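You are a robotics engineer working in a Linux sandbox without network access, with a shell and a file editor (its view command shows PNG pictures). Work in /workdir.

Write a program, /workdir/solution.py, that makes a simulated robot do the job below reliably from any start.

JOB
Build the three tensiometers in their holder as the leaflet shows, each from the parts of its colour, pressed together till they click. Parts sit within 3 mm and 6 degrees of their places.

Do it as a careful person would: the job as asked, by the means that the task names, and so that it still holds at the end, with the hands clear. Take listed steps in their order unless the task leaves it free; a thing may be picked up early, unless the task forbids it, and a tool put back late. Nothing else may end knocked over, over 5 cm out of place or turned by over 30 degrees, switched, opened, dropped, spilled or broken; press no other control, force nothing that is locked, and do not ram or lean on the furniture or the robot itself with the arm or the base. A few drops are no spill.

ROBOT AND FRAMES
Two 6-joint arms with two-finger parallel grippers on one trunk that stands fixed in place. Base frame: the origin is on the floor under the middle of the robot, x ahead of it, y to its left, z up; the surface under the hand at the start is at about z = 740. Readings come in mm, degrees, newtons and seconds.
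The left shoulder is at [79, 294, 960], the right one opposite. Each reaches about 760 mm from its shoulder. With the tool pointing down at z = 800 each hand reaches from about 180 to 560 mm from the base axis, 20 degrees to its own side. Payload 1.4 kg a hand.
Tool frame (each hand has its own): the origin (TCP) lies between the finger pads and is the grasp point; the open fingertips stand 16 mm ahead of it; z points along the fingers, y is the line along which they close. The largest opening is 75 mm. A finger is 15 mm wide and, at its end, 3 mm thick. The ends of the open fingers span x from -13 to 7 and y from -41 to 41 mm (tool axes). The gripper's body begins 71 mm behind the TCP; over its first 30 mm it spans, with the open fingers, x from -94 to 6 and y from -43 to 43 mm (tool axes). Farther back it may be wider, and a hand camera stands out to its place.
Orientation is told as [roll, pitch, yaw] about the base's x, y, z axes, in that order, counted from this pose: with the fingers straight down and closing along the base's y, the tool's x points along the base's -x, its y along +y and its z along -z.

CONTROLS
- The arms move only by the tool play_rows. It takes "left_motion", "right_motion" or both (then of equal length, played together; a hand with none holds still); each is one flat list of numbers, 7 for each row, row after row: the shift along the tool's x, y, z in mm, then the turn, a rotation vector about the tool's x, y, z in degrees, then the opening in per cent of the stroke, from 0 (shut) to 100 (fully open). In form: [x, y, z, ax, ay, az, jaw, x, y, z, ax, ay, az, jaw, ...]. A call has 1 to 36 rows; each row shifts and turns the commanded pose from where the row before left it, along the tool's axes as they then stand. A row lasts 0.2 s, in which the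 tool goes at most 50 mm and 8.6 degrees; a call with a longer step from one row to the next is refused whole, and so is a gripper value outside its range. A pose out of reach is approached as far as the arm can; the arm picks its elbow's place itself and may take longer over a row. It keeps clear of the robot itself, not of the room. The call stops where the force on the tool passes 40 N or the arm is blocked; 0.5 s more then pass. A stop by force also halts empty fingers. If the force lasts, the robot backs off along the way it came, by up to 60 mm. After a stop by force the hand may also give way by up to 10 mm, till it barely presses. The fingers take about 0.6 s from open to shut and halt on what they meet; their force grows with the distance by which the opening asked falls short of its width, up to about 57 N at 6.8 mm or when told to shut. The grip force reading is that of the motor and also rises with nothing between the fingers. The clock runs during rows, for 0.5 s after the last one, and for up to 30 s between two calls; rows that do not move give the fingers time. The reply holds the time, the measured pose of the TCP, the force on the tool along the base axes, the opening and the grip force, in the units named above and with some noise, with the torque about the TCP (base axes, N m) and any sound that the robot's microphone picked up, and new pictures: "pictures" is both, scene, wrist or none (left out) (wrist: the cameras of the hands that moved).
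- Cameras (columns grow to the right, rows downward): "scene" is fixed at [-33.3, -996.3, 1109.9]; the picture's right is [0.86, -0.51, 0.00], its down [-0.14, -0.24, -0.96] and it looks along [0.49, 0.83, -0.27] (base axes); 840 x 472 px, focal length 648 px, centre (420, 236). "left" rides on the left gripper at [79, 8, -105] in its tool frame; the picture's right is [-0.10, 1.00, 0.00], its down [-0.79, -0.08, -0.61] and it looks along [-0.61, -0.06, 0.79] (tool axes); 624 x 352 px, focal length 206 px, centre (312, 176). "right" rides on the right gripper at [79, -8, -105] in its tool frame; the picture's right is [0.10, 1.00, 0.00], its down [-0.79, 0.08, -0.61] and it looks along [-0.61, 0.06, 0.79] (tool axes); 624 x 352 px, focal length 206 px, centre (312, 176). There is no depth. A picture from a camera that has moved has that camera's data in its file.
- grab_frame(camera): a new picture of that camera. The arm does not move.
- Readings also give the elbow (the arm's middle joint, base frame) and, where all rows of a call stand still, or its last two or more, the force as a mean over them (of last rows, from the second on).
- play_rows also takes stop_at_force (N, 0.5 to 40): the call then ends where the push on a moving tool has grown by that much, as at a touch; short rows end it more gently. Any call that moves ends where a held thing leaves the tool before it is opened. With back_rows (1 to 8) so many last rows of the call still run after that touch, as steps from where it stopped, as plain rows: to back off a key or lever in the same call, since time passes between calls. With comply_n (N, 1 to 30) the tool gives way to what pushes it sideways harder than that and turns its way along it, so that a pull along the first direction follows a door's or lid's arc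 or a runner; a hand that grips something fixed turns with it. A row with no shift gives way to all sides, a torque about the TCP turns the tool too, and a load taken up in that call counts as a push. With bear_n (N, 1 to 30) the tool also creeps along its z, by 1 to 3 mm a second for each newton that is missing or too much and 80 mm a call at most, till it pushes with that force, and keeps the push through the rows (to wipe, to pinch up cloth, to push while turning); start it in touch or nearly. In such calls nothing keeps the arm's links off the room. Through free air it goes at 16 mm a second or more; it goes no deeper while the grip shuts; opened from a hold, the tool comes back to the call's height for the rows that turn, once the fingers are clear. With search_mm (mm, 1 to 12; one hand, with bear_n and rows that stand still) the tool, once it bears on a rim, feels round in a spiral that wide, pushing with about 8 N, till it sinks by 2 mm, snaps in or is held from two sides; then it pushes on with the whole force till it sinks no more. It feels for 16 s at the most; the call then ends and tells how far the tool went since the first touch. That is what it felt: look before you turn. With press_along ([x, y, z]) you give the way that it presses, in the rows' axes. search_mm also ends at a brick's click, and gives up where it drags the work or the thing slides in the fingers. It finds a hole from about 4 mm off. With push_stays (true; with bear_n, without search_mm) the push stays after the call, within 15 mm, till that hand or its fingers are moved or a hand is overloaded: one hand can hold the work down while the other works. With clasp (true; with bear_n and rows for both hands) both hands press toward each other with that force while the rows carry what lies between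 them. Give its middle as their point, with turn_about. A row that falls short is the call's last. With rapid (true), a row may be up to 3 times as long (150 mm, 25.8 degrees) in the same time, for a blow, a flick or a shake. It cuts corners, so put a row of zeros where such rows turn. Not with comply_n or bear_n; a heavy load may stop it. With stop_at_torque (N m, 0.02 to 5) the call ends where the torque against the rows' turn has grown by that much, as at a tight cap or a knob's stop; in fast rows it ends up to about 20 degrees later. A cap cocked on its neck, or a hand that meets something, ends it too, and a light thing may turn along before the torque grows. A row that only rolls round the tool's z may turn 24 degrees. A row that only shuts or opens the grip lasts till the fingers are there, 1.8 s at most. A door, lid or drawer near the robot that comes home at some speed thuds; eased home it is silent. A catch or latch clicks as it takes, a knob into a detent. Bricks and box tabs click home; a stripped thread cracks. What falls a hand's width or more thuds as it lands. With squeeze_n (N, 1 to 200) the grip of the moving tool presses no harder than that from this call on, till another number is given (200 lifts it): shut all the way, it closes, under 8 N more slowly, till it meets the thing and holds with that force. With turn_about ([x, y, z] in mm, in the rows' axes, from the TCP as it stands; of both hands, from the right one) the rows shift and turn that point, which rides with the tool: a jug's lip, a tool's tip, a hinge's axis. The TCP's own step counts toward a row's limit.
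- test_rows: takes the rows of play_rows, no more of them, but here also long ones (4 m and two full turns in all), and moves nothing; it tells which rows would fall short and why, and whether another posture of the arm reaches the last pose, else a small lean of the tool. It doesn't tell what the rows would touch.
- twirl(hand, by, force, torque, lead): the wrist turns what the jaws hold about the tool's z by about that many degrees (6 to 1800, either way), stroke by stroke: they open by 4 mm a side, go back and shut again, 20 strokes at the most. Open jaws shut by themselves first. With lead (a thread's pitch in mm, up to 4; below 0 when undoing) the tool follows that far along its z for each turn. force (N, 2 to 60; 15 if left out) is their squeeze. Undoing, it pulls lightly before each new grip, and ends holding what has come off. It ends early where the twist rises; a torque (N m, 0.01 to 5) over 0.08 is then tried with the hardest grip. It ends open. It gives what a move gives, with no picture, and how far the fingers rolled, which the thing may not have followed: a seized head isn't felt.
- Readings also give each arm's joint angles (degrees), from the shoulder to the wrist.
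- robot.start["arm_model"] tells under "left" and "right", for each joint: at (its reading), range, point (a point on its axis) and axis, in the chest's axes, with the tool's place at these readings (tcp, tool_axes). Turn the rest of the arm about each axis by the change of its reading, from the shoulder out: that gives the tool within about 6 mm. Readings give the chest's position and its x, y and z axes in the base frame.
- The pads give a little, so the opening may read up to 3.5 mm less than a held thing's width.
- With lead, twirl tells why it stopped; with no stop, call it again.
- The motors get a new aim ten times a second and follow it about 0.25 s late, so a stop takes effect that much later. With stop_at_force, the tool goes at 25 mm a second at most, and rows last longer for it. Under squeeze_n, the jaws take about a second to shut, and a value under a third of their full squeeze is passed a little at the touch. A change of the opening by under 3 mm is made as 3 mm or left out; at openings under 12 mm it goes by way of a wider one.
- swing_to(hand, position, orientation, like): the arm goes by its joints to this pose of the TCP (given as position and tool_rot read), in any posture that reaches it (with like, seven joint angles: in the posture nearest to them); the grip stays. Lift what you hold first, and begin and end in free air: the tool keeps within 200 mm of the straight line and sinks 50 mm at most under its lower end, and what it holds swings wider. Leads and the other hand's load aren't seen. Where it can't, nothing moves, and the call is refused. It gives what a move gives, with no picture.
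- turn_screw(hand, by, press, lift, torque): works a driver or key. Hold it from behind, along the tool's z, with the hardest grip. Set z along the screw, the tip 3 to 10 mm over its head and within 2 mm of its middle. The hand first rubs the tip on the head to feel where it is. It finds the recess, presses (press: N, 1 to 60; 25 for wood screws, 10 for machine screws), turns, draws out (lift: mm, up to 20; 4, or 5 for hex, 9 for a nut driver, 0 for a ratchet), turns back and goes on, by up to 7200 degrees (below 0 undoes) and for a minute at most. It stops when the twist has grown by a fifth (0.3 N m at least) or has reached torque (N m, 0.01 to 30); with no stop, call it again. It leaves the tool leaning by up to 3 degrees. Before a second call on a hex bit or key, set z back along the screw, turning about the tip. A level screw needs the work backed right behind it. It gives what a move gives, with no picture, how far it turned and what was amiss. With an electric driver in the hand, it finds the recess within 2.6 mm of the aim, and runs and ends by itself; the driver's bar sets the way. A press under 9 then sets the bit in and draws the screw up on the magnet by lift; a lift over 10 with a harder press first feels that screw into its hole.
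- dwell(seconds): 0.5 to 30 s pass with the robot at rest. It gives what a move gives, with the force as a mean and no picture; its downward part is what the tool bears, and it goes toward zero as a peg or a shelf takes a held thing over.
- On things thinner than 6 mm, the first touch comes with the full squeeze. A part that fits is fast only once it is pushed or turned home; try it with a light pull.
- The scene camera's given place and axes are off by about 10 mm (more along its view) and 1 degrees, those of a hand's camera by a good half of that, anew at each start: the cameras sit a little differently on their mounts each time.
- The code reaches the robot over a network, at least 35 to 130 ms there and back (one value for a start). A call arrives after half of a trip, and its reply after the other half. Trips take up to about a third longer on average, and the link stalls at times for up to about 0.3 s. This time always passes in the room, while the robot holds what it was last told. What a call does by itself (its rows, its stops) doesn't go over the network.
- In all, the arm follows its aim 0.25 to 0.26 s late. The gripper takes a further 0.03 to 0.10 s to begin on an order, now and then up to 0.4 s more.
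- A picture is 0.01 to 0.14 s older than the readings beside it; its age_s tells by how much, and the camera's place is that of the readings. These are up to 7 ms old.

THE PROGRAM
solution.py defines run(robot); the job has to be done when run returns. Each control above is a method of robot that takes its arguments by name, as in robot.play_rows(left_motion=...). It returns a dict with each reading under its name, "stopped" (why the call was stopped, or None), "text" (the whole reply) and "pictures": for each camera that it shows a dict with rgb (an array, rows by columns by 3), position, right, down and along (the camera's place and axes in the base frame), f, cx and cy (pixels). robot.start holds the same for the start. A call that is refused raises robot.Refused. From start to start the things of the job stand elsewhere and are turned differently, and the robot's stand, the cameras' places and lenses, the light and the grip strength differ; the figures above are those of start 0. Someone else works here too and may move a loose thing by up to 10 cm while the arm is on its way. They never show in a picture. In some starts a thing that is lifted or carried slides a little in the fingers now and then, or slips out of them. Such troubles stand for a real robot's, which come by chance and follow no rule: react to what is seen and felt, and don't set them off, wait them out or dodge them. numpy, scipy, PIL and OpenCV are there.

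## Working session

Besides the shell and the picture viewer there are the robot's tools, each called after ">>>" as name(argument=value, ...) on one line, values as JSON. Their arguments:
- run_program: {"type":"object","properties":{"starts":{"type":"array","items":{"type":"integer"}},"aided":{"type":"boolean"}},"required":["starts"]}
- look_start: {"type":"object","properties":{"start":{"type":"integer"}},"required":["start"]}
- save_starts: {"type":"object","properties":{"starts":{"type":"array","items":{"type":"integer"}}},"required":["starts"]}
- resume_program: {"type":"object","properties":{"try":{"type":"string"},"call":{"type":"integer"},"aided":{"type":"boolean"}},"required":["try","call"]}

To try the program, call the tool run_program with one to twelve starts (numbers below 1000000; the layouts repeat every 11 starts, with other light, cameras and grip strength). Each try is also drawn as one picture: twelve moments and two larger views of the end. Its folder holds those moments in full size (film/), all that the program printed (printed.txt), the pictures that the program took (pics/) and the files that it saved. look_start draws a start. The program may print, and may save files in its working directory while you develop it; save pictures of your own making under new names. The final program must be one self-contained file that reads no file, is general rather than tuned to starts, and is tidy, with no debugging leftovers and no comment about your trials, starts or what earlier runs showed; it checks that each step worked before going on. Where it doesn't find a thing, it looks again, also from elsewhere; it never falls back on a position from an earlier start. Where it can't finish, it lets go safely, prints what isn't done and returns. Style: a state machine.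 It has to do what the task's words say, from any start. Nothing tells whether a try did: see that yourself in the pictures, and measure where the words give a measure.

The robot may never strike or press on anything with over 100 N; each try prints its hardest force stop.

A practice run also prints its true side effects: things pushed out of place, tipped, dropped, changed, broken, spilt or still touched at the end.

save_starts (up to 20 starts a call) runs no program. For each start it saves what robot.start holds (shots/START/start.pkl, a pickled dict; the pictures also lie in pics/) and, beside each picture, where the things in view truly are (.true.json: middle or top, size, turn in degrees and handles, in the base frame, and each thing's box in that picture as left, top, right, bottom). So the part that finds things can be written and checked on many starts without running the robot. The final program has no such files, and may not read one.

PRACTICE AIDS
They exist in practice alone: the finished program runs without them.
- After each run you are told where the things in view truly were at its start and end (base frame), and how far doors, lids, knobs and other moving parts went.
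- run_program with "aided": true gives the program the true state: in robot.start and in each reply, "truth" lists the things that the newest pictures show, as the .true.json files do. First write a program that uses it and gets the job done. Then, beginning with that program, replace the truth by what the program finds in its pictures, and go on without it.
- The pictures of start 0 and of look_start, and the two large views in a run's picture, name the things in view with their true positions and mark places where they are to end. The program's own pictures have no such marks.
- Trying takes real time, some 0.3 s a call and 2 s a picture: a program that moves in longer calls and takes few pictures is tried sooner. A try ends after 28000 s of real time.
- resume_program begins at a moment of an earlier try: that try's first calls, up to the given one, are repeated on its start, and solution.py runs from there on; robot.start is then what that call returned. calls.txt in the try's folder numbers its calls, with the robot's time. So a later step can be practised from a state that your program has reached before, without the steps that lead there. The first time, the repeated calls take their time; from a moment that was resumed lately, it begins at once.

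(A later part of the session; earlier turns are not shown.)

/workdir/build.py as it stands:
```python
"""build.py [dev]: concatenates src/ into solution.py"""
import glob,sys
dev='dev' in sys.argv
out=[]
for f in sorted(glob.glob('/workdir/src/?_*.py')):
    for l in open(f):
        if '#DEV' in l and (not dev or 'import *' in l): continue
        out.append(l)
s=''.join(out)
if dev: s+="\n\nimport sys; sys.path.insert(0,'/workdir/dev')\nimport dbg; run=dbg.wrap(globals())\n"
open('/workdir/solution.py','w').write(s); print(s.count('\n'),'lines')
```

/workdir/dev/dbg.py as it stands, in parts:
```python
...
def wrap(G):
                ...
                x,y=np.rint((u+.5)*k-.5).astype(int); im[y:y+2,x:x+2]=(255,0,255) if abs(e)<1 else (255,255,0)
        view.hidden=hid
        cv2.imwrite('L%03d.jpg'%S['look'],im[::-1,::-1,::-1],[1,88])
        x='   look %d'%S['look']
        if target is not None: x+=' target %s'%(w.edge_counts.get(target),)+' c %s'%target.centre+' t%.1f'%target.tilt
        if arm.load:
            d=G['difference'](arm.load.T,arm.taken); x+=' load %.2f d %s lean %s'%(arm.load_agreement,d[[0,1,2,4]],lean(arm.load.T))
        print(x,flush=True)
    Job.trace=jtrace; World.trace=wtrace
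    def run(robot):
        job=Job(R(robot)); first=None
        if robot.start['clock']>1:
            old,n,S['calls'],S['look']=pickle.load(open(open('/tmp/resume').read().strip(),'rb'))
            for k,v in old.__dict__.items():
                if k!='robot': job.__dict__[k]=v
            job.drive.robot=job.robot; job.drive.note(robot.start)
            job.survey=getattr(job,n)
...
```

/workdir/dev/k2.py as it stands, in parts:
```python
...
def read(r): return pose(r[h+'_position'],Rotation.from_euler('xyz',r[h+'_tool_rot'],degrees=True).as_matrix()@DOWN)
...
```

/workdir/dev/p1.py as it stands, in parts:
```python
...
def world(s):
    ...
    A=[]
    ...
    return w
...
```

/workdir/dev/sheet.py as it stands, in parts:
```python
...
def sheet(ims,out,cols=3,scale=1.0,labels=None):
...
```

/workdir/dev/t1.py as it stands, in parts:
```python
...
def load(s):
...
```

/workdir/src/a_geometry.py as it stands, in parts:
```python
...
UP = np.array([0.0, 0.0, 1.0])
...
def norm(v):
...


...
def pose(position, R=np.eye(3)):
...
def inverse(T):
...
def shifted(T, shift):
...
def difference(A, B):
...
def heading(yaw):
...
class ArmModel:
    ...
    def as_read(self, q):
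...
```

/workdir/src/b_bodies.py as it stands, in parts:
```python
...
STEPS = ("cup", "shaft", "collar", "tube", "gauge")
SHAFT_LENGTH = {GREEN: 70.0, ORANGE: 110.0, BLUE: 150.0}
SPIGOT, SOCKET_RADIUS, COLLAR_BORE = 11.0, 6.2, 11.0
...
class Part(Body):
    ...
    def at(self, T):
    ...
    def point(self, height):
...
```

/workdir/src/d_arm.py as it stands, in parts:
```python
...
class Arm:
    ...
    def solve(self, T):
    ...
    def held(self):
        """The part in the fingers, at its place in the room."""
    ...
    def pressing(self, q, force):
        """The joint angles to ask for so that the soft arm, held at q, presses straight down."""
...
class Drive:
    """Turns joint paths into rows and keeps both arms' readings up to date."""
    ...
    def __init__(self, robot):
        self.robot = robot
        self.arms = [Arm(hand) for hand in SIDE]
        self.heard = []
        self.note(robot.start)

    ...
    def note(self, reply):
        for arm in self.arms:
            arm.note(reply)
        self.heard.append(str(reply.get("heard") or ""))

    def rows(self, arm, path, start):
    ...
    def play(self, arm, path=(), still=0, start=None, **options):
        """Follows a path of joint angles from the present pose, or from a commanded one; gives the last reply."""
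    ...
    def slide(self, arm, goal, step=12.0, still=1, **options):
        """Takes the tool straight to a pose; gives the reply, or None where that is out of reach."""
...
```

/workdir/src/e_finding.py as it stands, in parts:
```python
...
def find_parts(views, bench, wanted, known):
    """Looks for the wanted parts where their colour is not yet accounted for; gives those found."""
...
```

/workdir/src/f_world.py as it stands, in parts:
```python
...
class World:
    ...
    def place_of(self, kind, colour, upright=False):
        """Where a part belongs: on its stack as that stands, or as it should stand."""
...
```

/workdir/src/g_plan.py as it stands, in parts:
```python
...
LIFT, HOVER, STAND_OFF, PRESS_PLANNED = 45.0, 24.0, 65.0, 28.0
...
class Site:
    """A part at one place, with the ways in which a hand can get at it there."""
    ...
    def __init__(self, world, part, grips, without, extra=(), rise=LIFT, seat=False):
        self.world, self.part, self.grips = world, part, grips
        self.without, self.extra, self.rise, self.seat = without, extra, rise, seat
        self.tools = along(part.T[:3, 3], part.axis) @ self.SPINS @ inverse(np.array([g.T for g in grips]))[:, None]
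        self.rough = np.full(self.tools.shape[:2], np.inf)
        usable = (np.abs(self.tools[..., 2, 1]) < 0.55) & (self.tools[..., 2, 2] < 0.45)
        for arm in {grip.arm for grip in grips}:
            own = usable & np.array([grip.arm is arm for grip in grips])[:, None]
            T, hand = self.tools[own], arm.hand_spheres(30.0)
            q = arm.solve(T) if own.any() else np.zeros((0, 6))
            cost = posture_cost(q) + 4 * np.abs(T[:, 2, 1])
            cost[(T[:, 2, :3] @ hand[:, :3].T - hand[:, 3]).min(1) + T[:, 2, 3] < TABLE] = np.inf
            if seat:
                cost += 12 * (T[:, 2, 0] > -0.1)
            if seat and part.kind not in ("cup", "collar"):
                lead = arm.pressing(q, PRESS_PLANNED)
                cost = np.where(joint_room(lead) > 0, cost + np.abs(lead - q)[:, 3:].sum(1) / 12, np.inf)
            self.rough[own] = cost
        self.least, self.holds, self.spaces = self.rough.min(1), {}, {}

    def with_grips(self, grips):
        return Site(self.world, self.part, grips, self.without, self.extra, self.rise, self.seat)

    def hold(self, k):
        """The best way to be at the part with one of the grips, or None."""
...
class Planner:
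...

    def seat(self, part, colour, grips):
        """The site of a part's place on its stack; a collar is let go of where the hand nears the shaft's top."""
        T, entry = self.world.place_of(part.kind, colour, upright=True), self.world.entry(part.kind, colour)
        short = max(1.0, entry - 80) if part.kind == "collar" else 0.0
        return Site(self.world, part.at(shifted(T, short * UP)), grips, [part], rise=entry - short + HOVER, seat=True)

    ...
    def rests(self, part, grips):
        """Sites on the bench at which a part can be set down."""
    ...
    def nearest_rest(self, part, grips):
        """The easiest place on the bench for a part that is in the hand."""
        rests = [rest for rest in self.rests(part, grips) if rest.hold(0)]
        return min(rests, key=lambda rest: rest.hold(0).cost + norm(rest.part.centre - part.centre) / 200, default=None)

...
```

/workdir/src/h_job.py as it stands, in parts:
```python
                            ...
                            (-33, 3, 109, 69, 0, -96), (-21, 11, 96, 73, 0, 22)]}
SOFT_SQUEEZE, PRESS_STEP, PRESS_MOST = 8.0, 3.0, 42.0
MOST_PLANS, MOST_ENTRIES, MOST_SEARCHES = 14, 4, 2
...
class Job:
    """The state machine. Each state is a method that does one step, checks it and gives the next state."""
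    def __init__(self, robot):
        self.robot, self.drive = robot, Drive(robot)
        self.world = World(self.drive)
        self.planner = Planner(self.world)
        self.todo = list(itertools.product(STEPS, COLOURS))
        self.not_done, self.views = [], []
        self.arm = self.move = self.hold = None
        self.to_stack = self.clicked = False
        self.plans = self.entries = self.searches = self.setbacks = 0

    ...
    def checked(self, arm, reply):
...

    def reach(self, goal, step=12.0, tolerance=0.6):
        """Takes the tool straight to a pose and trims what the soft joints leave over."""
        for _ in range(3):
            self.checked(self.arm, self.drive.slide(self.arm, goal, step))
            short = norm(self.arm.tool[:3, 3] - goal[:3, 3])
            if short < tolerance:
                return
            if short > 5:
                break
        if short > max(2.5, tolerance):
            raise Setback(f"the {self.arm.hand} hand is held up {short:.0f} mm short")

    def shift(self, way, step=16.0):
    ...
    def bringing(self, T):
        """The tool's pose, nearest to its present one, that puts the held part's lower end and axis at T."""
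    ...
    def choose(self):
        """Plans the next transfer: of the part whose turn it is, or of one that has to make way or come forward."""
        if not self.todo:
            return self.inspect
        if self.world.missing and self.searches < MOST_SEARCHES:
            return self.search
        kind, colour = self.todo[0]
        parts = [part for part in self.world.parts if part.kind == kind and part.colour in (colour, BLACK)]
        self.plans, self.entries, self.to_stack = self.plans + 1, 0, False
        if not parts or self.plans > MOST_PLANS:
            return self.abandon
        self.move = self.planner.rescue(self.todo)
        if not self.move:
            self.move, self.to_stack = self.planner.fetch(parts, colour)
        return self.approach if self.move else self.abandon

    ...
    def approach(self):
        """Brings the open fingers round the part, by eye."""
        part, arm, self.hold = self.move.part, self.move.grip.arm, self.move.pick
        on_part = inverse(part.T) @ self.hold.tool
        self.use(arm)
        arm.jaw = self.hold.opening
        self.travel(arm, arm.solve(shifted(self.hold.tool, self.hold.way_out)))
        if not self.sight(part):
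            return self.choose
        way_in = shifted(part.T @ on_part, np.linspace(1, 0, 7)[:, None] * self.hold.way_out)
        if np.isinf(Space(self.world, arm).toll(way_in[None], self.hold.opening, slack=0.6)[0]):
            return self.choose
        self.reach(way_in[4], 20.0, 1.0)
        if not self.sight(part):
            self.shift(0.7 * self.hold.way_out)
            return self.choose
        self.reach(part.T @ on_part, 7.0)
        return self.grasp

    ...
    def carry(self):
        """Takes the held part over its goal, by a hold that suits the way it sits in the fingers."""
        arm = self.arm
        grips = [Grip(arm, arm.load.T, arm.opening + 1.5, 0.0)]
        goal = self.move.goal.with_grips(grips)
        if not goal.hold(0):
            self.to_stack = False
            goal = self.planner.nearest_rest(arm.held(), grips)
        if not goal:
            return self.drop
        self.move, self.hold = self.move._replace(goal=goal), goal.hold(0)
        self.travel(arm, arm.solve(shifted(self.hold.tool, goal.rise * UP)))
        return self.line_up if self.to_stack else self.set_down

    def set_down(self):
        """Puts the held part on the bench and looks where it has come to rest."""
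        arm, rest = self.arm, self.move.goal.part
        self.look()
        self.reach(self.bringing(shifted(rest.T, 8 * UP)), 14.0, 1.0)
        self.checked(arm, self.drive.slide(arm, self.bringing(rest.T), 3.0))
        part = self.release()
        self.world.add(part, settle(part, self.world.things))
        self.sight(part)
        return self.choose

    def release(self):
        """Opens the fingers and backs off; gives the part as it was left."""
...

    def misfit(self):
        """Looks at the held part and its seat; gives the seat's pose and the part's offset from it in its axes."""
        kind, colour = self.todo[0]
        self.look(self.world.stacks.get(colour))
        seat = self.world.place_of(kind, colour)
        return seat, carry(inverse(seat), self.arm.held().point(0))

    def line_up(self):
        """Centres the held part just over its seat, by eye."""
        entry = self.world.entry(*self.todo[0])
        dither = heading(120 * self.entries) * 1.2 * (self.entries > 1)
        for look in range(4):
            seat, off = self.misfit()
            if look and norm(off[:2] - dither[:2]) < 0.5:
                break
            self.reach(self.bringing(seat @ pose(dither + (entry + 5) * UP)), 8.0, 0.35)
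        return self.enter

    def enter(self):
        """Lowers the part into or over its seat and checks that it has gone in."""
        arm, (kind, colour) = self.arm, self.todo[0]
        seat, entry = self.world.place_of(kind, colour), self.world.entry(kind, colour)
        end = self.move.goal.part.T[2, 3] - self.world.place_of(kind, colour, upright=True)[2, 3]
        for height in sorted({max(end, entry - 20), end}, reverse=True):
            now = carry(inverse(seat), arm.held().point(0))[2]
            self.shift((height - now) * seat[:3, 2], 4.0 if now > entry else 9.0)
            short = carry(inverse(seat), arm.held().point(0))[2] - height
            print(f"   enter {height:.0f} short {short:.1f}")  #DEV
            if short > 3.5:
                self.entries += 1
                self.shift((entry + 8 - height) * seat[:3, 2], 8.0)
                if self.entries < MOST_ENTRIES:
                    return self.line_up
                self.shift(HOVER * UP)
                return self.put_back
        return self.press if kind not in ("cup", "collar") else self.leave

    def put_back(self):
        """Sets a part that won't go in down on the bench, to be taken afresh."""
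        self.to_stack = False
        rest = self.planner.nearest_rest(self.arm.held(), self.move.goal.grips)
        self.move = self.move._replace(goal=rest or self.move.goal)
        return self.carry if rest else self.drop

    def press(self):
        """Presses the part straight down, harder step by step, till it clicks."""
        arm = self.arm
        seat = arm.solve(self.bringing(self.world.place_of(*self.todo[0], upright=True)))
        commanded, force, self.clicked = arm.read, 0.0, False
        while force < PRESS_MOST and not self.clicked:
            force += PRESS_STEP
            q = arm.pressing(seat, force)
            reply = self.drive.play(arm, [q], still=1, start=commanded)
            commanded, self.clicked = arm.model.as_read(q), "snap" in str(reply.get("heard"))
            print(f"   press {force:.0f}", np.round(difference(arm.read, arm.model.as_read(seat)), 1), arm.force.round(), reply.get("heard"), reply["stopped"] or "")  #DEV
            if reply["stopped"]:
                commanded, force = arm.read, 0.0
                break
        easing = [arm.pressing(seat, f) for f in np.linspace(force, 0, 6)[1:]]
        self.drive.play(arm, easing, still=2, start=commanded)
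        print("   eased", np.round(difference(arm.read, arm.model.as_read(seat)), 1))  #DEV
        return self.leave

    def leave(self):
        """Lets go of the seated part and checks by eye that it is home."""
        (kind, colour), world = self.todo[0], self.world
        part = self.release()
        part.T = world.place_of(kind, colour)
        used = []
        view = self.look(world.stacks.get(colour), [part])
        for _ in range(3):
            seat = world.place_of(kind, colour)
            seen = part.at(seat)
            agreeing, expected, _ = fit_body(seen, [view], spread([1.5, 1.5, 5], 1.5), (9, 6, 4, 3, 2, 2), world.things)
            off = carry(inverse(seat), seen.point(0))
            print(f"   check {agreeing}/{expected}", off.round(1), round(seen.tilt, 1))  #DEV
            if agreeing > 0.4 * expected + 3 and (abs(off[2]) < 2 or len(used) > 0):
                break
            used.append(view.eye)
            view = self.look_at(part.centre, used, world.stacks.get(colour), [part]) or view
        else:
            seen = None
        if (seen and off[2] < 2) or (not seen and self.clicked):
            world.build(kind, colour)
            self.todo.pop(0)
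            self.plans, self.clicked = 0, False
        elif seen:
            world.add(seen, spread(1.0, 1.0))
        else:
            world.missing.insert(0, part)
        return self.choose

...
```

>>> run_program(starts=[3])

```text
start 3: the program ran to its end; ended at 608 s after 420 calls; force stops 0; side effects: none; picture: runs/016_start3/film.png
truly, at the start (base frame, mm): ceramic cup middle [345.0, 353.0, 778.0], turned 119.0 degrees; drip collar middle [324.0, 111.0, 746.0], turned -93.0 degrees; ceramic cup middle [484.0, 236.0, 790.0], turned 36.0 degrees; drip collar middle [364.0, -73.0, 746.0], turned -48.0 degrees; ceramic cup middle [473.0, -153.0, 790.0], turned -166.0 degrees; drip collar middle [410.0, -274.0, 746.0], turned 68.0 degrees; shaft middle [423.0, -23.0, 751.0], turned 155.0 degrees; sight tube middle [314.0, -366.0, 753.0], turned -142.0 degrees; vacuum gauge middle [352.0, -170.0, 757.0], turned 142.0 degrees; shaft middle [536.0, 251.0, 807.0], turned -87.0 degrees; sight tube middle [302.0, -442.0, 753.0], turned -150.0 degrees; vacuum gauge middle [572.0, -344.0, 757.0], turned -161.0 degrees; shaft middle [531.0, 333.0, 827.0], turned -87.0 degrees; sight tube middle [593.0, -193.0, 753.0], turned 101.0 degrees; vacuum gauge middle [437.0, -406.0, 769.0], turned 143.0 degrees; cup rack middle [491.0, 249.0, 757.0], turned -87.0 degrees
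truly, at the end (base frame, mm): ceramic cup middle [515.0, -15.0, 790.0], turned 5.0 degrees; drip collar middle [324.0, 111.0, 746.0], turned -93.0 degrees; ceramic cup middle [515.0, -110.0, 790.0], turned 26.0 degrees; drip collar middle [364.0, -73.0, 746.0], turned -48.0 degrees; ceramic cup middle [515.0, -205.0, 790.0], turned -176.0 degrees; drip collar middle [410.0, -274.0, 746.0], turned 68.0 degrees; shaft middle [514.0, -15.0, 854.0], turned 154.0 degrees; sight tube middle [314.0, -366.0, 753.0], turned -142.0 degrees; vacuum gauge middle [352.0, -170.0, 757.0], turned 142.0 degrees; shaft middle [536.0, 251.0, 807.0], turned -87.0 degrees; sight tube middle [302.0, -442.0, 753.0], turned -150.0 degrees; vacuum gauge middle [572.0, -344.0, 757.0], turned -161.0 degrees; shaft middle [531.0, 333.0, 827.0], turned -87.0 degrees; sight tube middle [593.0, -193.0, 753.0], turned 101.0 degrees; vacuum gauge middle [437.0, -406.0, 769.0], turned 143.0 degrees; leaflet middle [761.0, -187.0, 873.0], turned -81.0 degrees
 load 0.77 d [-0.6 -0.5  0.4 -0.9] lean 71
[371 550s r549] enter 
   enter -0 short 6.2
[373 553s r553] line_up 
   look 86 target [ 40 104] c [511.  -13.4 789.6] t0.5 load 0.61 d [-0.2 -0.4 -0.4  0.5] lean 73
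   look 87 target [ 86 101] c [510.8 -12.6 789.5] t0.7 load 0.66 d [-0.4 -0.5 -0.  -0.2] lean 72
   look 88 target [ 88 102] c [510.8 -12.2 789.5] t1.3 load 0.70 d [-0.2 -0.6 -0.2  0.2] lean 72
   look 89 target [ 90 100] c [511.1 -12.1 789.5] t1.5 load 0.59 d [-0.6 -0.7  0.2 -0.5] lean 72
[386 566s r570] enter 
   enter -0 short 12.7
[388 570s r574] line_up 
   look 90 target [ 89 103] c [510.6 -13.4 789.5] t1.1 load 0.68 d [-0.5 -0.7  0.1 -0.3] lean 72
   look 91 target [ 91 102] c [510.7 -13.7 789.5] t1.2 load 0.61 d [-0.4 -0.6 -0.4  0.5] lean 73
   look 92 target [ 92 102] c [510.9 -13.7 789.5] t1.3 load 0.61 d [-0.4 -0.4 -0.1 -0.1] lean 72
   look 93 target [ 89 102] c [511.  -13.6 789.5] t1.2 load 0.67 d [-0.2 -0.5 -0.3  0.5] lean 73
[401 583s r590] enter 
   enter -0 short 6.7
[403 586s r594] line_up 
   look 94 target [ 90 105] c [510.5 -12.9 789.6] t1.6 load 0.67 d [ 0.3 -0.6 -0.   0.2] lean 73
   look 95 target [ 88 101] c [511.4 -12.9 789.6] t0.4 load 0.63 d [-0.1 -0.7  0.1 -0.1] lean 72
   look 96 target [ 91 102] c [511.7 -13.  789.6] t0.1 load 0.64 d [-0.2 -0.7  0.3 -0.3] lean 72
   look 97 target [ 92 104] c [511.8 -13.  789.6] t0.2 load 0.71 d [ 0.3 -0.8 -0.1  0.3] lean 73
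[414 598s r609] enter 
   enter -0 short 5.8
[417 602s r615] put_back 
[417 602s r615] carry w 18.6
[417 602s r615] drop 
[420 608s r620] choose 
[420 608s r620] search ['green shaft']
Traceback (most recent call last):
  File "/workdir/dev/dbg.py", line 56, in run
    try: job.run()
         ~~~~~~~^^
  File "solution.py", line 1844, in run
    state = state()
  File "solution.py", line 1940, in search
    world.discover(self.views)
    ~~~~~~~~~~~~~~^^^^^^^^^^^^
  File "solution.py", line 1403, in discover
    for part in find_parts(views, self.bench, self.missing, self.things):
                ~~~~~~~~~~^^^^^^^^^^^^^^^^^^^^^^^^^^^^^^^^^^^^^^^^^^^^^^
  File "solution.py", line 1265, in find_parts
    votes = np.max([vote(views, images, xs, ys, TABLE + z) for z in (10, 24, 55)], 0)
                    ~~~~^^^^^^^^^^^^^^^^^^^^^^^^^^^^^^^^^^
  File "solution.py", line 1126, in vote
    return (total / count).reshape(len(xs), len(ys)).astype(np.float32)
           ^^^^^^^^^^^^^^^^^^^^^^^
AttributeError: 'float' object has no attribute 'reshape'
END real 620 calls 420
```

```bash
cd /workdir; cut -c1-170 runs/016_start3/printed.txt | head -120
```

```text
[0 0s r0] survey 
[32 64s r70] choose 
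[32 64s r71] approach green cup at [339. 353. 778.] t0 left lean 38 h49 cost 0.4 open 38 -> STACK
   look 1 target [53 56] c [338.3 353.5 778.4] t0.1
   look 2 target [50 67] c [338.2 353.6 778.2] t0.2
[41 105s r90] grasp 
   look 3 load 0.78 d [0. 0. 0. 0.] lean 45
[44 109s r94] carry w 23.1
[45 113s r98] line_up 
   look 4 load 0.84 d [-0.  -0.3  0.5 -0.1] lean 44
   look 5 load 0.78 d [ 0.5 -0.   0.5  0.4] lean 45
   look 6 load 0.78 d [ 0.  0.  0. -0.] lean 43
   look 7 load 0.87 d [ 0.  -0.3  0.1  0.1] lean 43
[61 130s r117] enter 
   enter 12 short 7.4
[63 134s r120] line_up 
   look 8 load 0.85 d [-0.1 -0.5  0.1 -0.1] lean 43
   look 9 load 0.85 d [-0.2 -0.3  0.2 -0.2] lean 43
   look 10 load 0.88 d [-0.1 -0.5  0.1  0. ] lean 43
   look 11 load 0.85 d [-0.1 -0.5  0.   0. ] lean 43
[75 146s r134] enter 
   enter 12 short 6.4
[77 150s r137] line_up 
   look 12 load 0.89 d [ 0.  -0.5 -0.   0.2] lean 43
   look 13 load 0.88 d [-0.1 -0.6  0.2 -0.1] lean 43
   look 14 load 0.82 d [-0.2 -0.3  0.2 -0.3] lean 43
   look 15 load 0.85 d [-0.2 -0.3  0.2 -0.2] lean 43
[93 167s r154] enter 
   enter 12 short 5.8
[95 171s r157] line_up 
   look 16 load 0.88 d [-0.2 -0.5  0.2 -0.2] lean 43
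   look 17 load 0.88 d [-0.4 -0.6  0.3 -0.5] lean 42
   look 18 load 0.84 d [-0.3 -0.1  0.3 -0.3] lean 43
   look 19 load 0.82 d [-0.2 -0.4  0.2 -0.1] lean 43
[110 186s r173] enter 
   enter 12 short 5.8
[113 191s r177] put_back 
[113 191s r178] carry w 22.9
[114 194s r180] set_down 
   look 20 load 0.79 d [ 0.3 -0.3 -0.1  0.6] lean 43
   look 21 target [54 56] c [306.1  20.4 777.6] t0.0
[121 203s r188] choose 
[121 203s r188] approach green cup at [306.  20. 778.] t0 right lean 52 h50 cost 0.2 open 38 -> STACK
   look 22 target [48 59] c [306.1  20.8 777.6] t0.1
   look 23 target [59 80] c [305.8  21.2 777.9] t0.1
[128 217s r196] grasp 
   look 24 load 0.72 d [-0.1 -0.1 -0.4 -0.1] lean 52
[131 221s r200] carry w 22.7
[132 223s r202] line_up 
   look 25 load 0.77 d [-0.1 -0.  -0.5 -0.1] lean 52
   look 26 load 0.82 d [-0.1 -0.  -0.6 -0.1] lean 52
   look 27 load 0.78 d [-0.2  0.  -0.4 -0.2] lean 52
   look 28 load 0.80 d [-0.1 -0.  -0.5 -0.2] lean 52
[148 240s r221] enter 
   enter 12 short 3.5
[150 244s r225] line_up 
   look 29 load 0.78 d [-0.1  0.  -0.4 -0.2] lean 52
   look 30 load 0.79 d [-0.1  0.1 -0.5 -0.1] lean 52
[155 249s r231] enter 
   enter 12 short 3.5
[157 253s r235] line_up 
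   look 31 load 0.79 d [-0.1  0.  -0.6 -0.1] lean 52
   look 32 load 0.77 d [-0.2  0.  -0.4 -0.3] lean 52
[162 258s r241] enter 
   enter 12 short 5.1
[164 262s r245] line_up 
   look 33 load 0.79 d [-0.1  0.  -0.6 -0.2] lean 52
   look 34 load 0.78 d [-0.2  0.  -0.4 -0.3] lean 52
   look 35 load 0.77 d [-0.1  0.  -0.5 -0.2] lean 52
   look 36 load 0.82 d [-0.1  0.  -0.6 -0.1] lean 52
[180 278s r264] enter 
   enter 12 short 4.1
[183 283s r269] put_back 
[183 283s r270] carry w 22.7
[184 286s r273] set_down 
   look 37 load 0.72 d [0. 0. 0. 0.] lean 51
   look 38 target [45 61] c [311.4  19.8 777.8] t0.0
[190 294s r280] choose 
[190 294s r281] approach green cup at [311.  20. 778.] t0 right lean 60 h50 cost 0.2 open 38 -> STACK
   look 39 target [59 72] c [311.   20.2 777.8] t0.1
   look 40 target [75 80] c [311.7  20.2 777.8] t0.1
[197 303s r286] grasp 
   look 41 load 0.77 d [-0.   0.2  0.1 -0.3] lean 60
[200 307s r291] carry w 22.7
[201 309s r294] line_up 
   look 42 load 0.71 d [-0.1  0.1  0.2 -0.6] lean 60
   look 43 load 0.71 d [ 0.2 -0.1  0.1 -0.1] lean 60
[206 314s r302] enter 
   enter 12 short 6.8
[208 318s r307] line_up 
   look 44 load 0.72 d [0. 0. 0. 0.] lean 60
   look 45 load 0.70 d [ 0.1 -0.1 -0.1  0.2] lean 60
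   look 46 load 0.72 d [ 0.1 -0.1 -0.   0.1] lean 60
   look 47 load 0.72 d [ 0.  -0.   0.1 -0.1] lean 60
[223 334s r327] enter 
   enter 12 short 14.1
[225 338s r332] line_up 
   look 48 load 0.50 d [ 0.  0.  0. -0.] lean 69
   look 49 load 0.56 d [ 0.1 -0.2 -0.1  0.3] lean 69
[230 344s r341] enter 
   enter 12 short 9.6
[232 348s r345] line_up 
   look 50 load 0.64 d [-0.1 -0.   0.  -0.1] lean 68
   look 51 load 0.72 d [ 0.2 -0.  -0.1  0.5] lean 69
[237 353s r353] enter 
   enter 12 short 8.3
[240 358s r359] put_back 
[240 358s r360] carry w 22.6
[241 363s r366] set_down 
   look 52 load 0.78 d [-0.2 -0.4  0.2 -0.8] lean 68
   look 53 target [71 74] c [307.2  14.2 752.1] t88.1
[248 372s r375] choose 
[248 372s r376] approach green cup at [307.  14. 752.] t88 left lean 68 h52 cost 0.8 open 38 -> STACK
   look 54 target [61 62] c [307.4  14.3 752.1] t88.0
   look 55 target [71 82] c [307.3  14.4 752.1] t87.8
[255 388s r385] grasp 
   look 56 load 0.92 d [-1.  -0.2 -1.   0.2] lean 68
[258 391s r390] carry w 22.6
[259 396s r395] line_up 
   look 57 load 0.77 d [-1.  -0.4 -0.6  0.1] lean 68
```

```bash
cd /workdir; sed -n 45,66p runs/016_start3/calls.txt | cut -c1-260; ls runs/016_start3 | grep -v '^L' | head -30; python - <<'E'
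import sys; sys.path.insert(0,'dev')
from sheet import *
ims=[cv2.imread('runs/016_start3/L%03d.jpg'%k)[100:604,300:950,::-1] for k in (4,7,8,25,28,48)]
sheet(ims,'v/a.png',3)
E
```

```text
45 113.3 s play_rows
46 114.2 s play_rows
47 115.9 s play_rows
48 116.8 s play_rows
49 117.8 s play_rows
50 118.7 s play_rows
51 120.0 s play_rows
52 120.9 s play_rows
53 121.9 s play_rows
54 122.8 s play_rows
55 124.2 s play_rows
56 125.1 s play_rows
57 126.2 s play_rows
58 127.1 s play_rows
59 128.4 s play_rows
60 129.4 s play_rows
61 130.3 s play_rows
62 132.5 s play_rows
63 134.0 s play_rows
64 135.0 s play_rows
65 136.2 s play_rows
66 137.2 s play_rows
calls.txt
ck_0032.pkl
ck_0121.pkl
ck_0190.pkl
ck_0248.pkl
ck_0280.pkl
ck_0303.pkl
ck_0333.pkl
ck_0343.pkl
ck_0420.pkl
film
film.png
pics
printed.txt
solution.py
```

View /workdir/v/a.png

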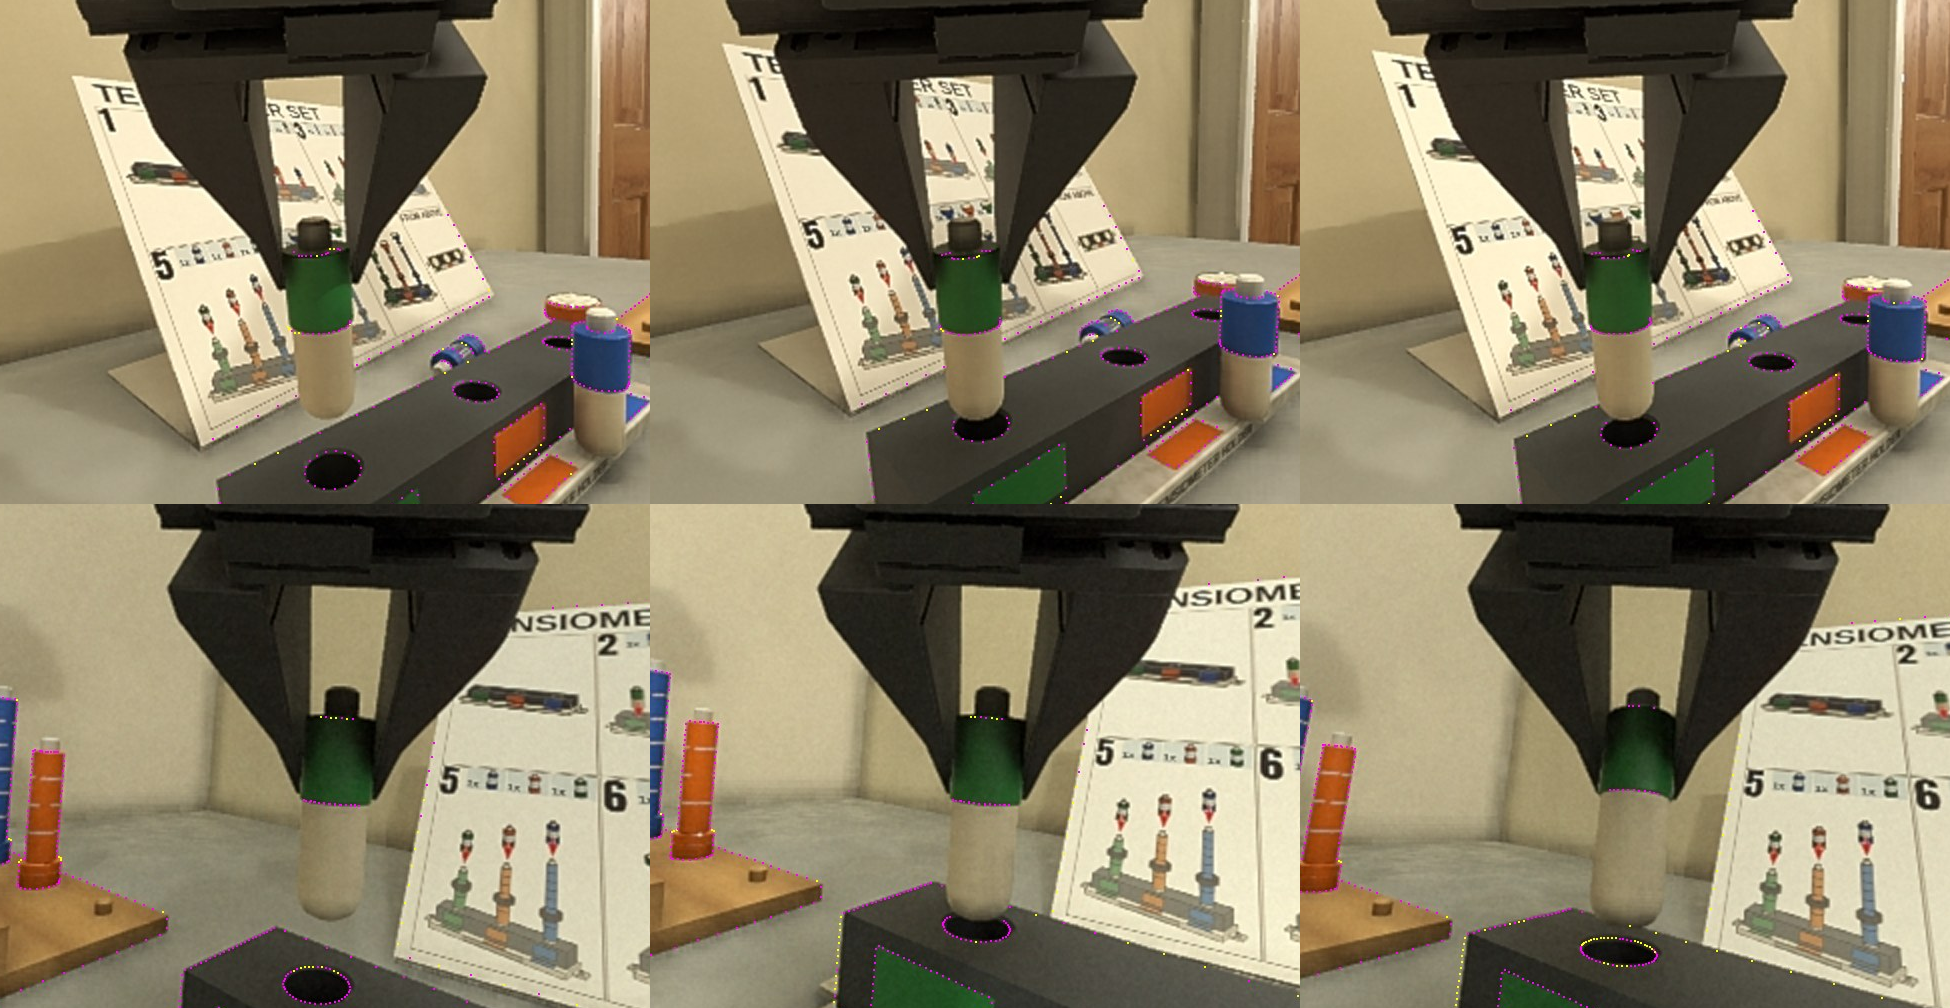

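```bash
cd /workdir; python - <<'E'
p='dev/dbg.py'; s=open(p).read()
s=s.replace("    Job.trace=jtrace;","""    slide=Drive.slide
    def slide2(d,arm,goal,*a,**k):
        e0=G['difference'](goal,arm.tool); r=slide(d,arm,goal,*a,**k)
        if os.path.exists('/tmp/verbose'): print('      slide',e0,'left',G['difference'](goal,arm.tool),'F',arm.force)
        if S['calls']>int(open('/tmp/stop').read()): raise SystemError('stop')
        return r
    Drive.slide=slide2
    Job.trace=jtrace;""")
open(p,'w').write(s)
E
touch /tmp/verbose; echo 80 > /tmp/stop; echo /workdir/runs/016_start3/ck_0032.pkl > /tmp/resume
```

```text
(no output)
```

>>> resume_program(try="016_start3", call=32)

```text
start 3: the program ran to its end; ended at 128 s after 50 calls; force stops 0; side effects: tm cup0 is still touched; picture: runs/017_start3/film.png
truly, at the start (base frame, mm): ceramic cup middle [345.0, 353.0, 778.0], turned 119.0 degrees; drip collar middle [324.0, 111.0, 746.0], turned -93.0 degrees; ceramic cup middle [484.0, 236.0, 790.0], turned 36.0 degrees; drip collar middle [364.0, -73.0, 746.0], turned -48.0 degrees; ceramic cup middle [473.0, -153.0, 790.0], turned -166.0 degrees; drip collar middle [410.0, -274.0, 746.0], turned 68.0 degrees; shaft middle [423.0, -23.0, 751.0], turned 155.0 degrees; sight tube middle [314.0, -366.0, 753.0], turned -142.0 degrees; vacuum gauge middle [352.0, -170.0, 757.0], turned 142.0 degrees; shaft middle [536.0, 251.0, 807.0], turned -87.0 degrees; sight tube middle [302.0, -442.0, 753.0], turned -150.0 degrees; vacuum gauge middle [572.0, -344.0, 757.0], turned -161.0 degrees; shaft middle [531.0, 333.0, 827.0], turned -87.0 degrees; sight tube middle [593.0, -193.0, 753.0], turned 101.0 degrees; vacuum gauge middle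 [437.0, -406.0, 769.0], turned 143.0 degrees; cup rack middle [491.0, 249.0, 757.0], turned -87.0 degrees
truly, at the end (base frame, mm): ceramic cup middle [506.0, -9.0, 836.0], turned 79.0 degrees; drip collar middle [324.0, 111.0, 746.0], turned -93.0 degrees; ceramic cup middle [484.0, 236.0, 790.0], turned 36.0 degrees; drip collar middle [364.0, -73.0, 746.0], turned -48.0 degrees; ceramic cup middle [473.0, -153.0, 790.0], turned -166.0 degrees; drip collar middle [410.0, -274.0, 746.0], turned 68.0 degrees; shaft middle [423.0, -23.0, 751.0], turned 155.0 degrees; sight tube middle [314.0, -366.0, 753.0], turned -142.0 degrees; vacuum gauge middle [352.0, -170.0, 757.0], turned 142.0 degrees; shaft middle [536.0, 251.0, 807.0], turned -87.0 degrees; sight tube middle [302.0, -442.0, 753.0], turned -150.0 degrees; vacuum gauge middle [572.0, -344.0, 757.0], turned -161.0 degrees; shaft middle [531.0, 333.0, 827.0], turned -87.0 degrees; sight tube middle [593.0, -193.0, 753.0], turned 101.0 degrees; vacuum gauge middle [437.0, -406.0, 769.0], turned 143.0 degrees; cup rack middle [491.0, 249.0, 757.0], turned -87.0 degrees
0.   0.   0. ] left [ 2.8 -1.6 12.5 -0.5 -0.8  0.1] F [ 0.6  0.  -2.4]
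[64 107s r80] line_up 
   look 8 load 0.79 d [0. 0. 0. 0.] lean 44
      slide [-3.9  2.2  4.3 -0.4 -0.3 -0. ] left [ 0.3  0.3 -0.7 -0.3 -0.1  0. ] F [ 2.6 -2.2 -1.2]
      slide [ 0.3  0.3 -0.7 -0.3 -0.1  0. ] left [ 0.  -0.2 -0.2  0.2  0.2  0.1] F [ 3.5 -1.8 -1.7]
   look 9 load 0.89 d [-0.1 -0.   0.   0. ] lean 44
      slide [ 0.3  0.4 -0.4  0.2  0.2  0. ] left [-0.9  0.8 -1.9  0.2  0.1 -0. ] F [-2.6  1.3  0.7]
      slide [-0.9  0.8 -1.9  0.2  0.1 -0. ] left [ 0.5 -0.4  0.4  0.  -0.  -0.1] F [ 1.5 -0.8  0.6]
      slide [ 0.5 -0.4  0.4  0.  -0.  -0.1] left [ 0.4 -0.3  0.3  0.  -0.  -0.1] F [-1.6  0.7 -0.6]
   look 10 load 0.84 d [ 0.1 -0.2 -0.   0.2] lean 44
      slide [ 0.6  0.   0.  -0.  -0.2 -0. ] left [ 0.5  0.1  0.  -0.  -0.2 -0. ] F [-1.3  1.4 -0.9]
      slide [ 0.5  0.1  0.  -0.  -0.2 -0. ] left [-0.6  0.1  0.2 -0.2 -0.   0.3] F [-1.8  0.5  0.8]
      slide [-0.6  0.1  0.2 -0.2 -0.   0.3] left [-0.3  0.1  1.1  0.1  0.1 -0.1] F [-5.7  4.4  1.1]
   look 11 load 0.87 d [-0.  -0.2  0.   0.1] lean 44
      slide [-0.1  0.8  0.8  0.3  0.1  0. ] left [0.5 0.2 0.6 0.1 0.  0.1] F [ 2.6 -1.7 -1.2]
      slide [0.5 0.2 0.6 0.1 0.  0.1] left [ 0.1 -0.1  0.1  0.1  0.   0.1] F [-0.4 -0.3 -1.6]
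[78 122s r99] enter 
      slide [ -0.    0.  -24.9   0.    0.    0. ] left [-4.7  2.9 -6.2  0.8  1.3 -0.1] F [-0.4  0.2  2.2]
   enter 12 short 6.7
      slide [ 0. -0. 28.  0.  0.  0.] left [ 3.8 -2.4  6.5 -0.9 -1.4  0.1] F [ 0.7 -0.5 -2.7]
[80 126s r103] line_up 
   look 12 load 0.84 d [-0.1 -0.2  0.1 -0. ] lean 44
      slide [-1.3 -1.2 -2.5  0.1 -0.  -0. ] left [-0.4 -0.1 -1.7  0.   0.   0.1] F [1.  0.1 0.5]
Traceback (most recent call last):
  File "/workdir/dev/dbg.py", line 63, in run
    try: job.run()
         ~~~~~~~^^
  File "solution.py", line 1844, in run
    state = state()
  File "solution.py", line 2092, in line_up
    self.reach(self.bringing(seat @ pose(dither + (entry + 5) * UP)), 8.0, 0.35)
    ~~~~~~~~~~^^^^^^^^^^^^^^^^^^^^^^^^^^^^^^^^^^^^^^^^^^^^^^^^^^^^^^^^^^^^^^^^^^
  File "solution.py", line 1879, in reach
    self.checked(self.arm, self.drive.slide(self.arm, goal, step))
                           ~~~~~~~~~~~~~~~~^^^^^^^^^^^^^^^^^^^^^^
  File "/workdir/dev/dbg.py", line 51, in slide2
    if S['calls']>int(open('/tmp/stop').read()): raise SystemError('stop')
                                                 ^^^^^^^^^^^^^^^^^^^^^^^^^
SystemError: stop
END real 106 calls 82
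```

```bash
cd /workdir; cut -c1-150 runs/017_start3/printed.txt | head -36
```

```text
[32 0s r35] choose 
[32 0s r36] approach green cup at [339. 353. 778.] t0 left lean 38 h49 cost 0.4 open 38 -> STACK
   look 1 target [53 56] c [338.3 353.6 778.3] t0.1
      slide [ 31.    6.3 -32.7   0.2  -2.    0.3] left [ 0.7 -0.9 -0.8 -0.1 -0.   0.3] F [ 2.1 -0.2 -1.1]
      slide [ 0.7 -0.9 -0.8 -0.1 -0.   0.3] left [-0.4  0.4  1.1  0.2  0.2 -0.2] F [-4.1  0.1  0.1]
      slide [-0.4  0.4  1.1  0.2  0.2 -0.2] left [ 0.2 -0.6  0.   0.2  0.1 -0.3] F [ 1.1 -1.2 -1.8]
   look 2 target [51 67] c [338.2 353.7 778.2] t0.2
      slide [ 13.2   1.4 -18.7   0.1   0.2  -0.3] left [-0.5  1.2 -0.8 -0.1  0.1  0.3] F [-2.4  0.   1. ]
      slide [-0.5  1.2 -0.8 -0.1  0.1  0.3] left [ 0.  -0.4  0.4 -0.2 -0.1  0. ] F [ 0.2 -0.6 -0.8]
[41 76s r45] grasp 
      slide [ 0.  0. 45.  0.  0.  0.] left [ 1.   0.4  0.4  0.  -0.3  0. ] F [ 0.7  0.7 -2.1]
   look 3 load 0.78 d [0. 0. 0. 0.] lean 43
[44 80s r49] carry w 23.2
[45 85s r53] line_up 
   look 4 load 0.88 d [ 0.3 -0.4  0.2  0.4] lean 44
      slide [ -0.1  -0.  -20.7  -0.1  -0.9  -0. ] left [-0.2 -0.2 -0.2  0.1  0.  -0.2] F [-1.   1.3  1.7]
      slide [-0.2 -0.2 -0.2  0.1  0.  -0.2] left [-0.2 -0.2 -0.2  0.1  0.  -0.2] F [-1.5  0.6  1.1]
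      slide [-0.2 -0.2 -0.2  0.1  0.  -0.2] left [ 0.3  0.2  0.2  0.1  0.1 -0.1] F [-2.   1.9  0.8]
   look 5 load 0.82 d [ 0.8 -0.6  0.1  1. ] lean 44
      slide [-0.9 -0.9  0.1 -0.5 -0.3  0. ] left [-0.3 -0.1  1.4 -0.5 -0.2  0.3] F [-3.5  2.6 -1.4]
      slide [-0.3 -0.1  1.4 -0.5 -0.2  0.3] left [-0.3 -0.2  0.5 -0.2  0.   0.3] F [ 2.8 -1.2 -0.5]
      slide [-0.3 -0.2  0.5 -0.2  0.   0.3] left [ 0.6 -0.2 -0.3 -0.1  0.2 -0.2] F [ 3.1 -3.1 -0.4]
   look 6 load 0.74 d [ 0.8 -0.3  0.1  0.9] lean 44
      slide [ 0.5 -0.9  0.3 -0.2  0.2  0. ] left [-0.8 -0.3 -0.7  0.1  0.2  0. ] F [-2.   1.8 -1.4]
      slide [-0.8 -0.3 -0.7  0.1  0.2  0. ] left [-0.6  0.4 -0.7  0.1  0.2  0. ] F [-0.1  0.9  1.2]
      slide [-0.6  0.4 -0.7  0.1  0.2  0. ] left [1.  0.5 1.  0.1 0.  0.2] F [ 0.9 -0.2  0.2]
   look 7 load 0.79 d [ 0.6 -0.1  0.3  0.6] lean 44
      slide [0.8 0.7 0.4 0.1 0.4 0. ] left [-0.1  0.4 -0.7 -0.   0.  -0.4] F [-1.8  1.4 -0.9]
      slide [-0.1  0.4 -0.7 -0.   0.  -0.4] left [ 0.5 -0.4  0.4  0.1 -0.4 -0. ] F [-2.5  2.3 -0.6]
      slide [ 0.5 -0.4  0.4  0.1 -0.4 -0. ] left [-0.2  0.2 -0.3  0.2 -0.2 -0.1] F [-1.1  2.1 -0.6]
[61 102s r74] enter 
      slide [ -0.    0.  -25.3   0.    0.    0. ] left [-3.   1.1 -3.3  0.1  0.8 -0.1] F [ 0.3 -0.9  1.7]
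   enter 12 short 3.5
      slide [ -0.    0.  -15.5   0.    0.    0. ] left [-0.5 -0.3 -7.   0.1  0.2 -0.1] F [-6.9  3.8 14.9]
   enter -0 short 7.1
      slide [ 0.  -0.  40.1  0.   0.   0. ] left [ 2.8 -1.6 12.5 -0.5 -0.8  0.1] F [ 0.6  0.  -2.4]
```

```bash
cd /workdir; python - <<'E'
p='src/h_job.py'; s=open(p).read()
a=s.index('    def line_up(self)'); b=s.index('    def put_back(self)')
s=s[:a]+'''    def line_up(self):
        """Centres the held part just over its seat, by eye; later attempts aim a little to each side."""
        entry = self.world.entry(*self.todo[0])
        aim = heading(120 * self.entries) * 1.5 * (self.entries > 1) + (entry + 5) * UP
        for look in range(3):
            seat, off = self.misfit()
            for _ in range(3):
                off = carry(inverse(seat), self.arm.held().point(0)) - aim
                if norm(off[:2]) < 0.6 and abs(off[2]) < 2:
                    break
                self.checked(self.arm, self.drive.slide(self.arm, self.bringing(seat @ pose(aim)), 8.0))
            if look:
                break
        return self.enter

    def enter(self):
        """Feels the part down into or over its seat, with no more force than that takes."""
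        kind, colour = self.todo[0]
        entry, end = self.world.entry(kind, colour), self.planner.short_of_seat(kind, colour)
        pusher = self.pusher = Pusher(self.drive, self.arm, self.bringing(self.world.place_of(kind, colour)))
        self.checked(self.arm, pusher.go(entry - 4, 0.0))
        while pusher.height > end + 2.5 and pusher.force <= ENTRY_FORCE:
            before, step = pusher.height, 25.0 if kind == "collar" and pusher.height < entry - SPIGOT - 6 else 5.0
            self.checked(self.arm, pusher.go(max(end, before - step), pusher.force))
            if pusher.height > before - 1.5:
                pusher.force += 2.0
        if pusher.height < entry - {"cup": 12.0, "collar": SPIGOT + 8}.get(kind, 6.5):
            return self.press if kind in PUSH_FITS else self.leave
        pusher.go(pusher.height, 0.0)
        pusher.go(entry + 6, 0.0)
        self.entries += 1
        return self.line_up if self.entries < MOST_ENTRIES else self.put_back

    def press(self):
        """Sets the stack upright and presses the part straight down, harder step by step, till it clicks."""
        pusher = self.pusher
        pusher.seated = self.bringing(self.world.place_of(*self.todo[0], upright=True))
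        while pusher.force < PRESS_MOST and not pusher.clicked:
            if pusher.go(0.0, pusher.force + PRESS_STEP)["stopped"]:
                break
        return self.leave

'''+s[b:]
a=s.index('    def press(self):\n        """Presses the part'); b=s.index('    def leave(self)')
s=s[:a]+s[b:]
s=s.replace('''        part = self.release()
        part.T = world.place_of(kind, colour)
''','''        self.pusher.ease()
        part = self.release()
        part.T = world.place_of(kind, colour)
''')
s=s.replace("(not seen and self.clicked)","(not seen and self.pusher.clicked)").replace("self.plans, self.clicked = 0, False","self.plans = 0")
s=s.replace("self.arm = self.move = self.hold = None\n        self.to_stack = self.clicked = False","self.arm = self.move = self.hold = self.pusher = None\n        self.to_stack = False")
s=s.replace("SOFT_SQUEEZE, PRESS_STEP, PRESS_MOST = 8.0, 3.0, 42.0","SOFT_SQUEEZE, ENTRY_FORCE, PRESS_STEP, PRESS_MOST = 8.0, 6.0, 4.0, 56.0")
s=s.replace('''        """Looks at the held part and its seat; gives the seat's pose and the part's offset from it in its axes."""
        kind, colour = self.todo[0]
        self.look(self.world.stacks.get(colour))
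        seat = self.world.place_of(kind, colour)
        return seat, carry(inverse(seat), self.arm.held().point(0))

''','').replace("    def misfit(self):\n","")
s=s.replace('''        entry = self.world.entry(*self.todo[0])
        aim = heading(120 * self.entries) * 1.5 * (self.entries > 1) + (entry + 5) * UP
        for look in range(3):
            seat, off = self.misfit()
''','''        kind, colour = self.todo[0]
        aim = heading(120 * self.entries) * 1.5 * (self.entries > 1) + (self.world.entry(kind, colour) + 5) * UP
        for _ in range(2):
            self.look(self.world.stacks.get(colour))
            seat = self.world.place_of(kind, colour)
''').replace("            if look:\n                break\n","")
s=s.replace('''        self.to_stack = False
        rest = self.planner.nearest_rest(''','''        self.to_stack = False
        self.shift(HOVER * UP)
        rest = self.planner.nearest_rest(''')
s=s.replace("tolerance=0.6","tolerance=1.0").replace("self.reach(way_in[4], 20.0, 1.0)","self.reach(way_in[4], 20.0, 1.6)").replace("14.0, 1.0)","14.0, 2.0)")
open(p,'w').write(s)

p='src/d_arm.py'; s=open(p).read()
s+='''

class Pusher:
    """Moves a held part along its seat's axis while the soft arm presses with a chosen, purely vertical force."""

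    def __init__(self, drive, arm, seated):
        self.drive, self.arm, self.seated = drive, arm, seated
        self.axis = (seated @ arm.load.T)[:3, 2]
        self.commanded, self.level, self.force, self.clicked = arm.read, self.height, 0.0, False

    @property
    def height(self):
        """How far the part is above its seat."""
        end = self.arm.load.point(0)
        return float((carry(self.arm.tool, end) - carry(self.seated, end)) @ self.axis)

    def go(self, level, force):
        n = int(max(1, abs(level - self.level) / 4, abs(force - self.force) / 4))
        levels, forces = np.linspace((self.level, self.force), (level, force), n + 1)[1:].T
        path = self.arm.pressing(self.arm.solve(shifted(self.seated, levels[:, None] * self.axis)), forces[:, None])
        reply = self.drive.play(self.arm, path, still=1, start=self.commanded)
        self.commanded, self.level, self.force = self.arm.model.as_read(path[-1]), level, force
        self.clicked |= "snap" in str(reply.get("heard"))
        if reply["stopped"]:
            self.commanded, self.force = self.arm.read, 0.0
        print(f"      push {level:.1f} {force:.0f}N h {self.height:.1f}", difference(self.arm.tool, shifted(self.seated, self.height * self.axis)), self.arm.force.round(), reply.get("heard") or "", reply["stopped"] or "")  #DEV
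        return reply

    def ease(self):
        if self.force > 0:
            self.go(self.level, 0.0)
'''
s=s.replace("        self.heard = []\n","").replace('''        self.heard.append(str(reply.get("heard") or ""))\n''',"")
open(p,'w').write(s)

p='src/b_bodies.py'; s=open(p).read()
s=s.replace('SHAFT_LENGTH = {','PUSH_FITS = ("shaft", "tube", "gauge")\nSHAFT_LENGTH = {')
open(p,'w').write(s)

p='src/g_plan.py'; s=open(p).read()
s=s.replace('''part.kind not in ("cup", "collar"):''','part.kind in PUSH_FITS:')
s=s.replace('''    def seat(self, part, colour, grips):
        """The site of a part's place on its stack; a collar is let go of where the hand nears the shaft's top."""
''','''    def short_of_seat(self, kind, colour):
        """A collar is let go of where the hand's body nears the top of the shaft; it slides the rest of the way."""
        return max(1.0, self.world.entry(kind, colour) - 80) if kind == "collar" else 0.0

    def seat(self, part, colour, grips):
        """The site of a part's place on its stack."""
''').replace('''        short = max(1.0, entry - 80) if part.kind == "collar" else 0.0
''','''        short = self.short_of_seat(part.kind, colour)
''')
s=s.replace('''        return Site(self.world, self.part, grips, self.without, self.extra, self.rise, self.seat)
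''','''        """The same site for a part as it sits in the hand; on the bench it may be let go of a little higher."""
        for higher in (0, 2, 5, 9)[:1 if self.seat else 4]:
            site = Site(self.world, self.part.at(shifted(self.part.T, higher * UP)), grips, self.without, self.extra,
                        self.rise, self.seat)
            if site.hold(0):
                break
        return site
''')
s=s.replace("rests = [rest for rest in self.rests(part, grips) if rest.hold(0)]","rests = [rest for rest in (site.with_grips(grips) for site in self.rests(part, grips)) if rest.hold(0)]")
open(p,'w').write(s)
p='src/f_world.py'; s=open(p).read()
s=s.replace("for part in find_parts(views, self.bench, self.missing, self.things):","for part in find_parts(views, self.bench, self.missing, self.things) if views else ():")
open(p,'w').write(s)
E
sed -i 's/                pusher.force += 2.0/                force += 2.0/; s/pusher.go(max(end, before - step), pusher.force)/pusher.go(max(end, before - step), force)/; s/pusher.force <= ENTRY_FORCE/force <= ENTRY_FORCE/; s/        self.checked(self.arm, pusher.go(entry - 4, 0.0))/        force = 0.0\n        self.checked(self.arm, pusher.go(entry - 4, force))/' src/h_job.py
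python build.py dev; rm /tmp/verbose; echo 9999 > /tmp/stop
```

```text
2240 lines
```

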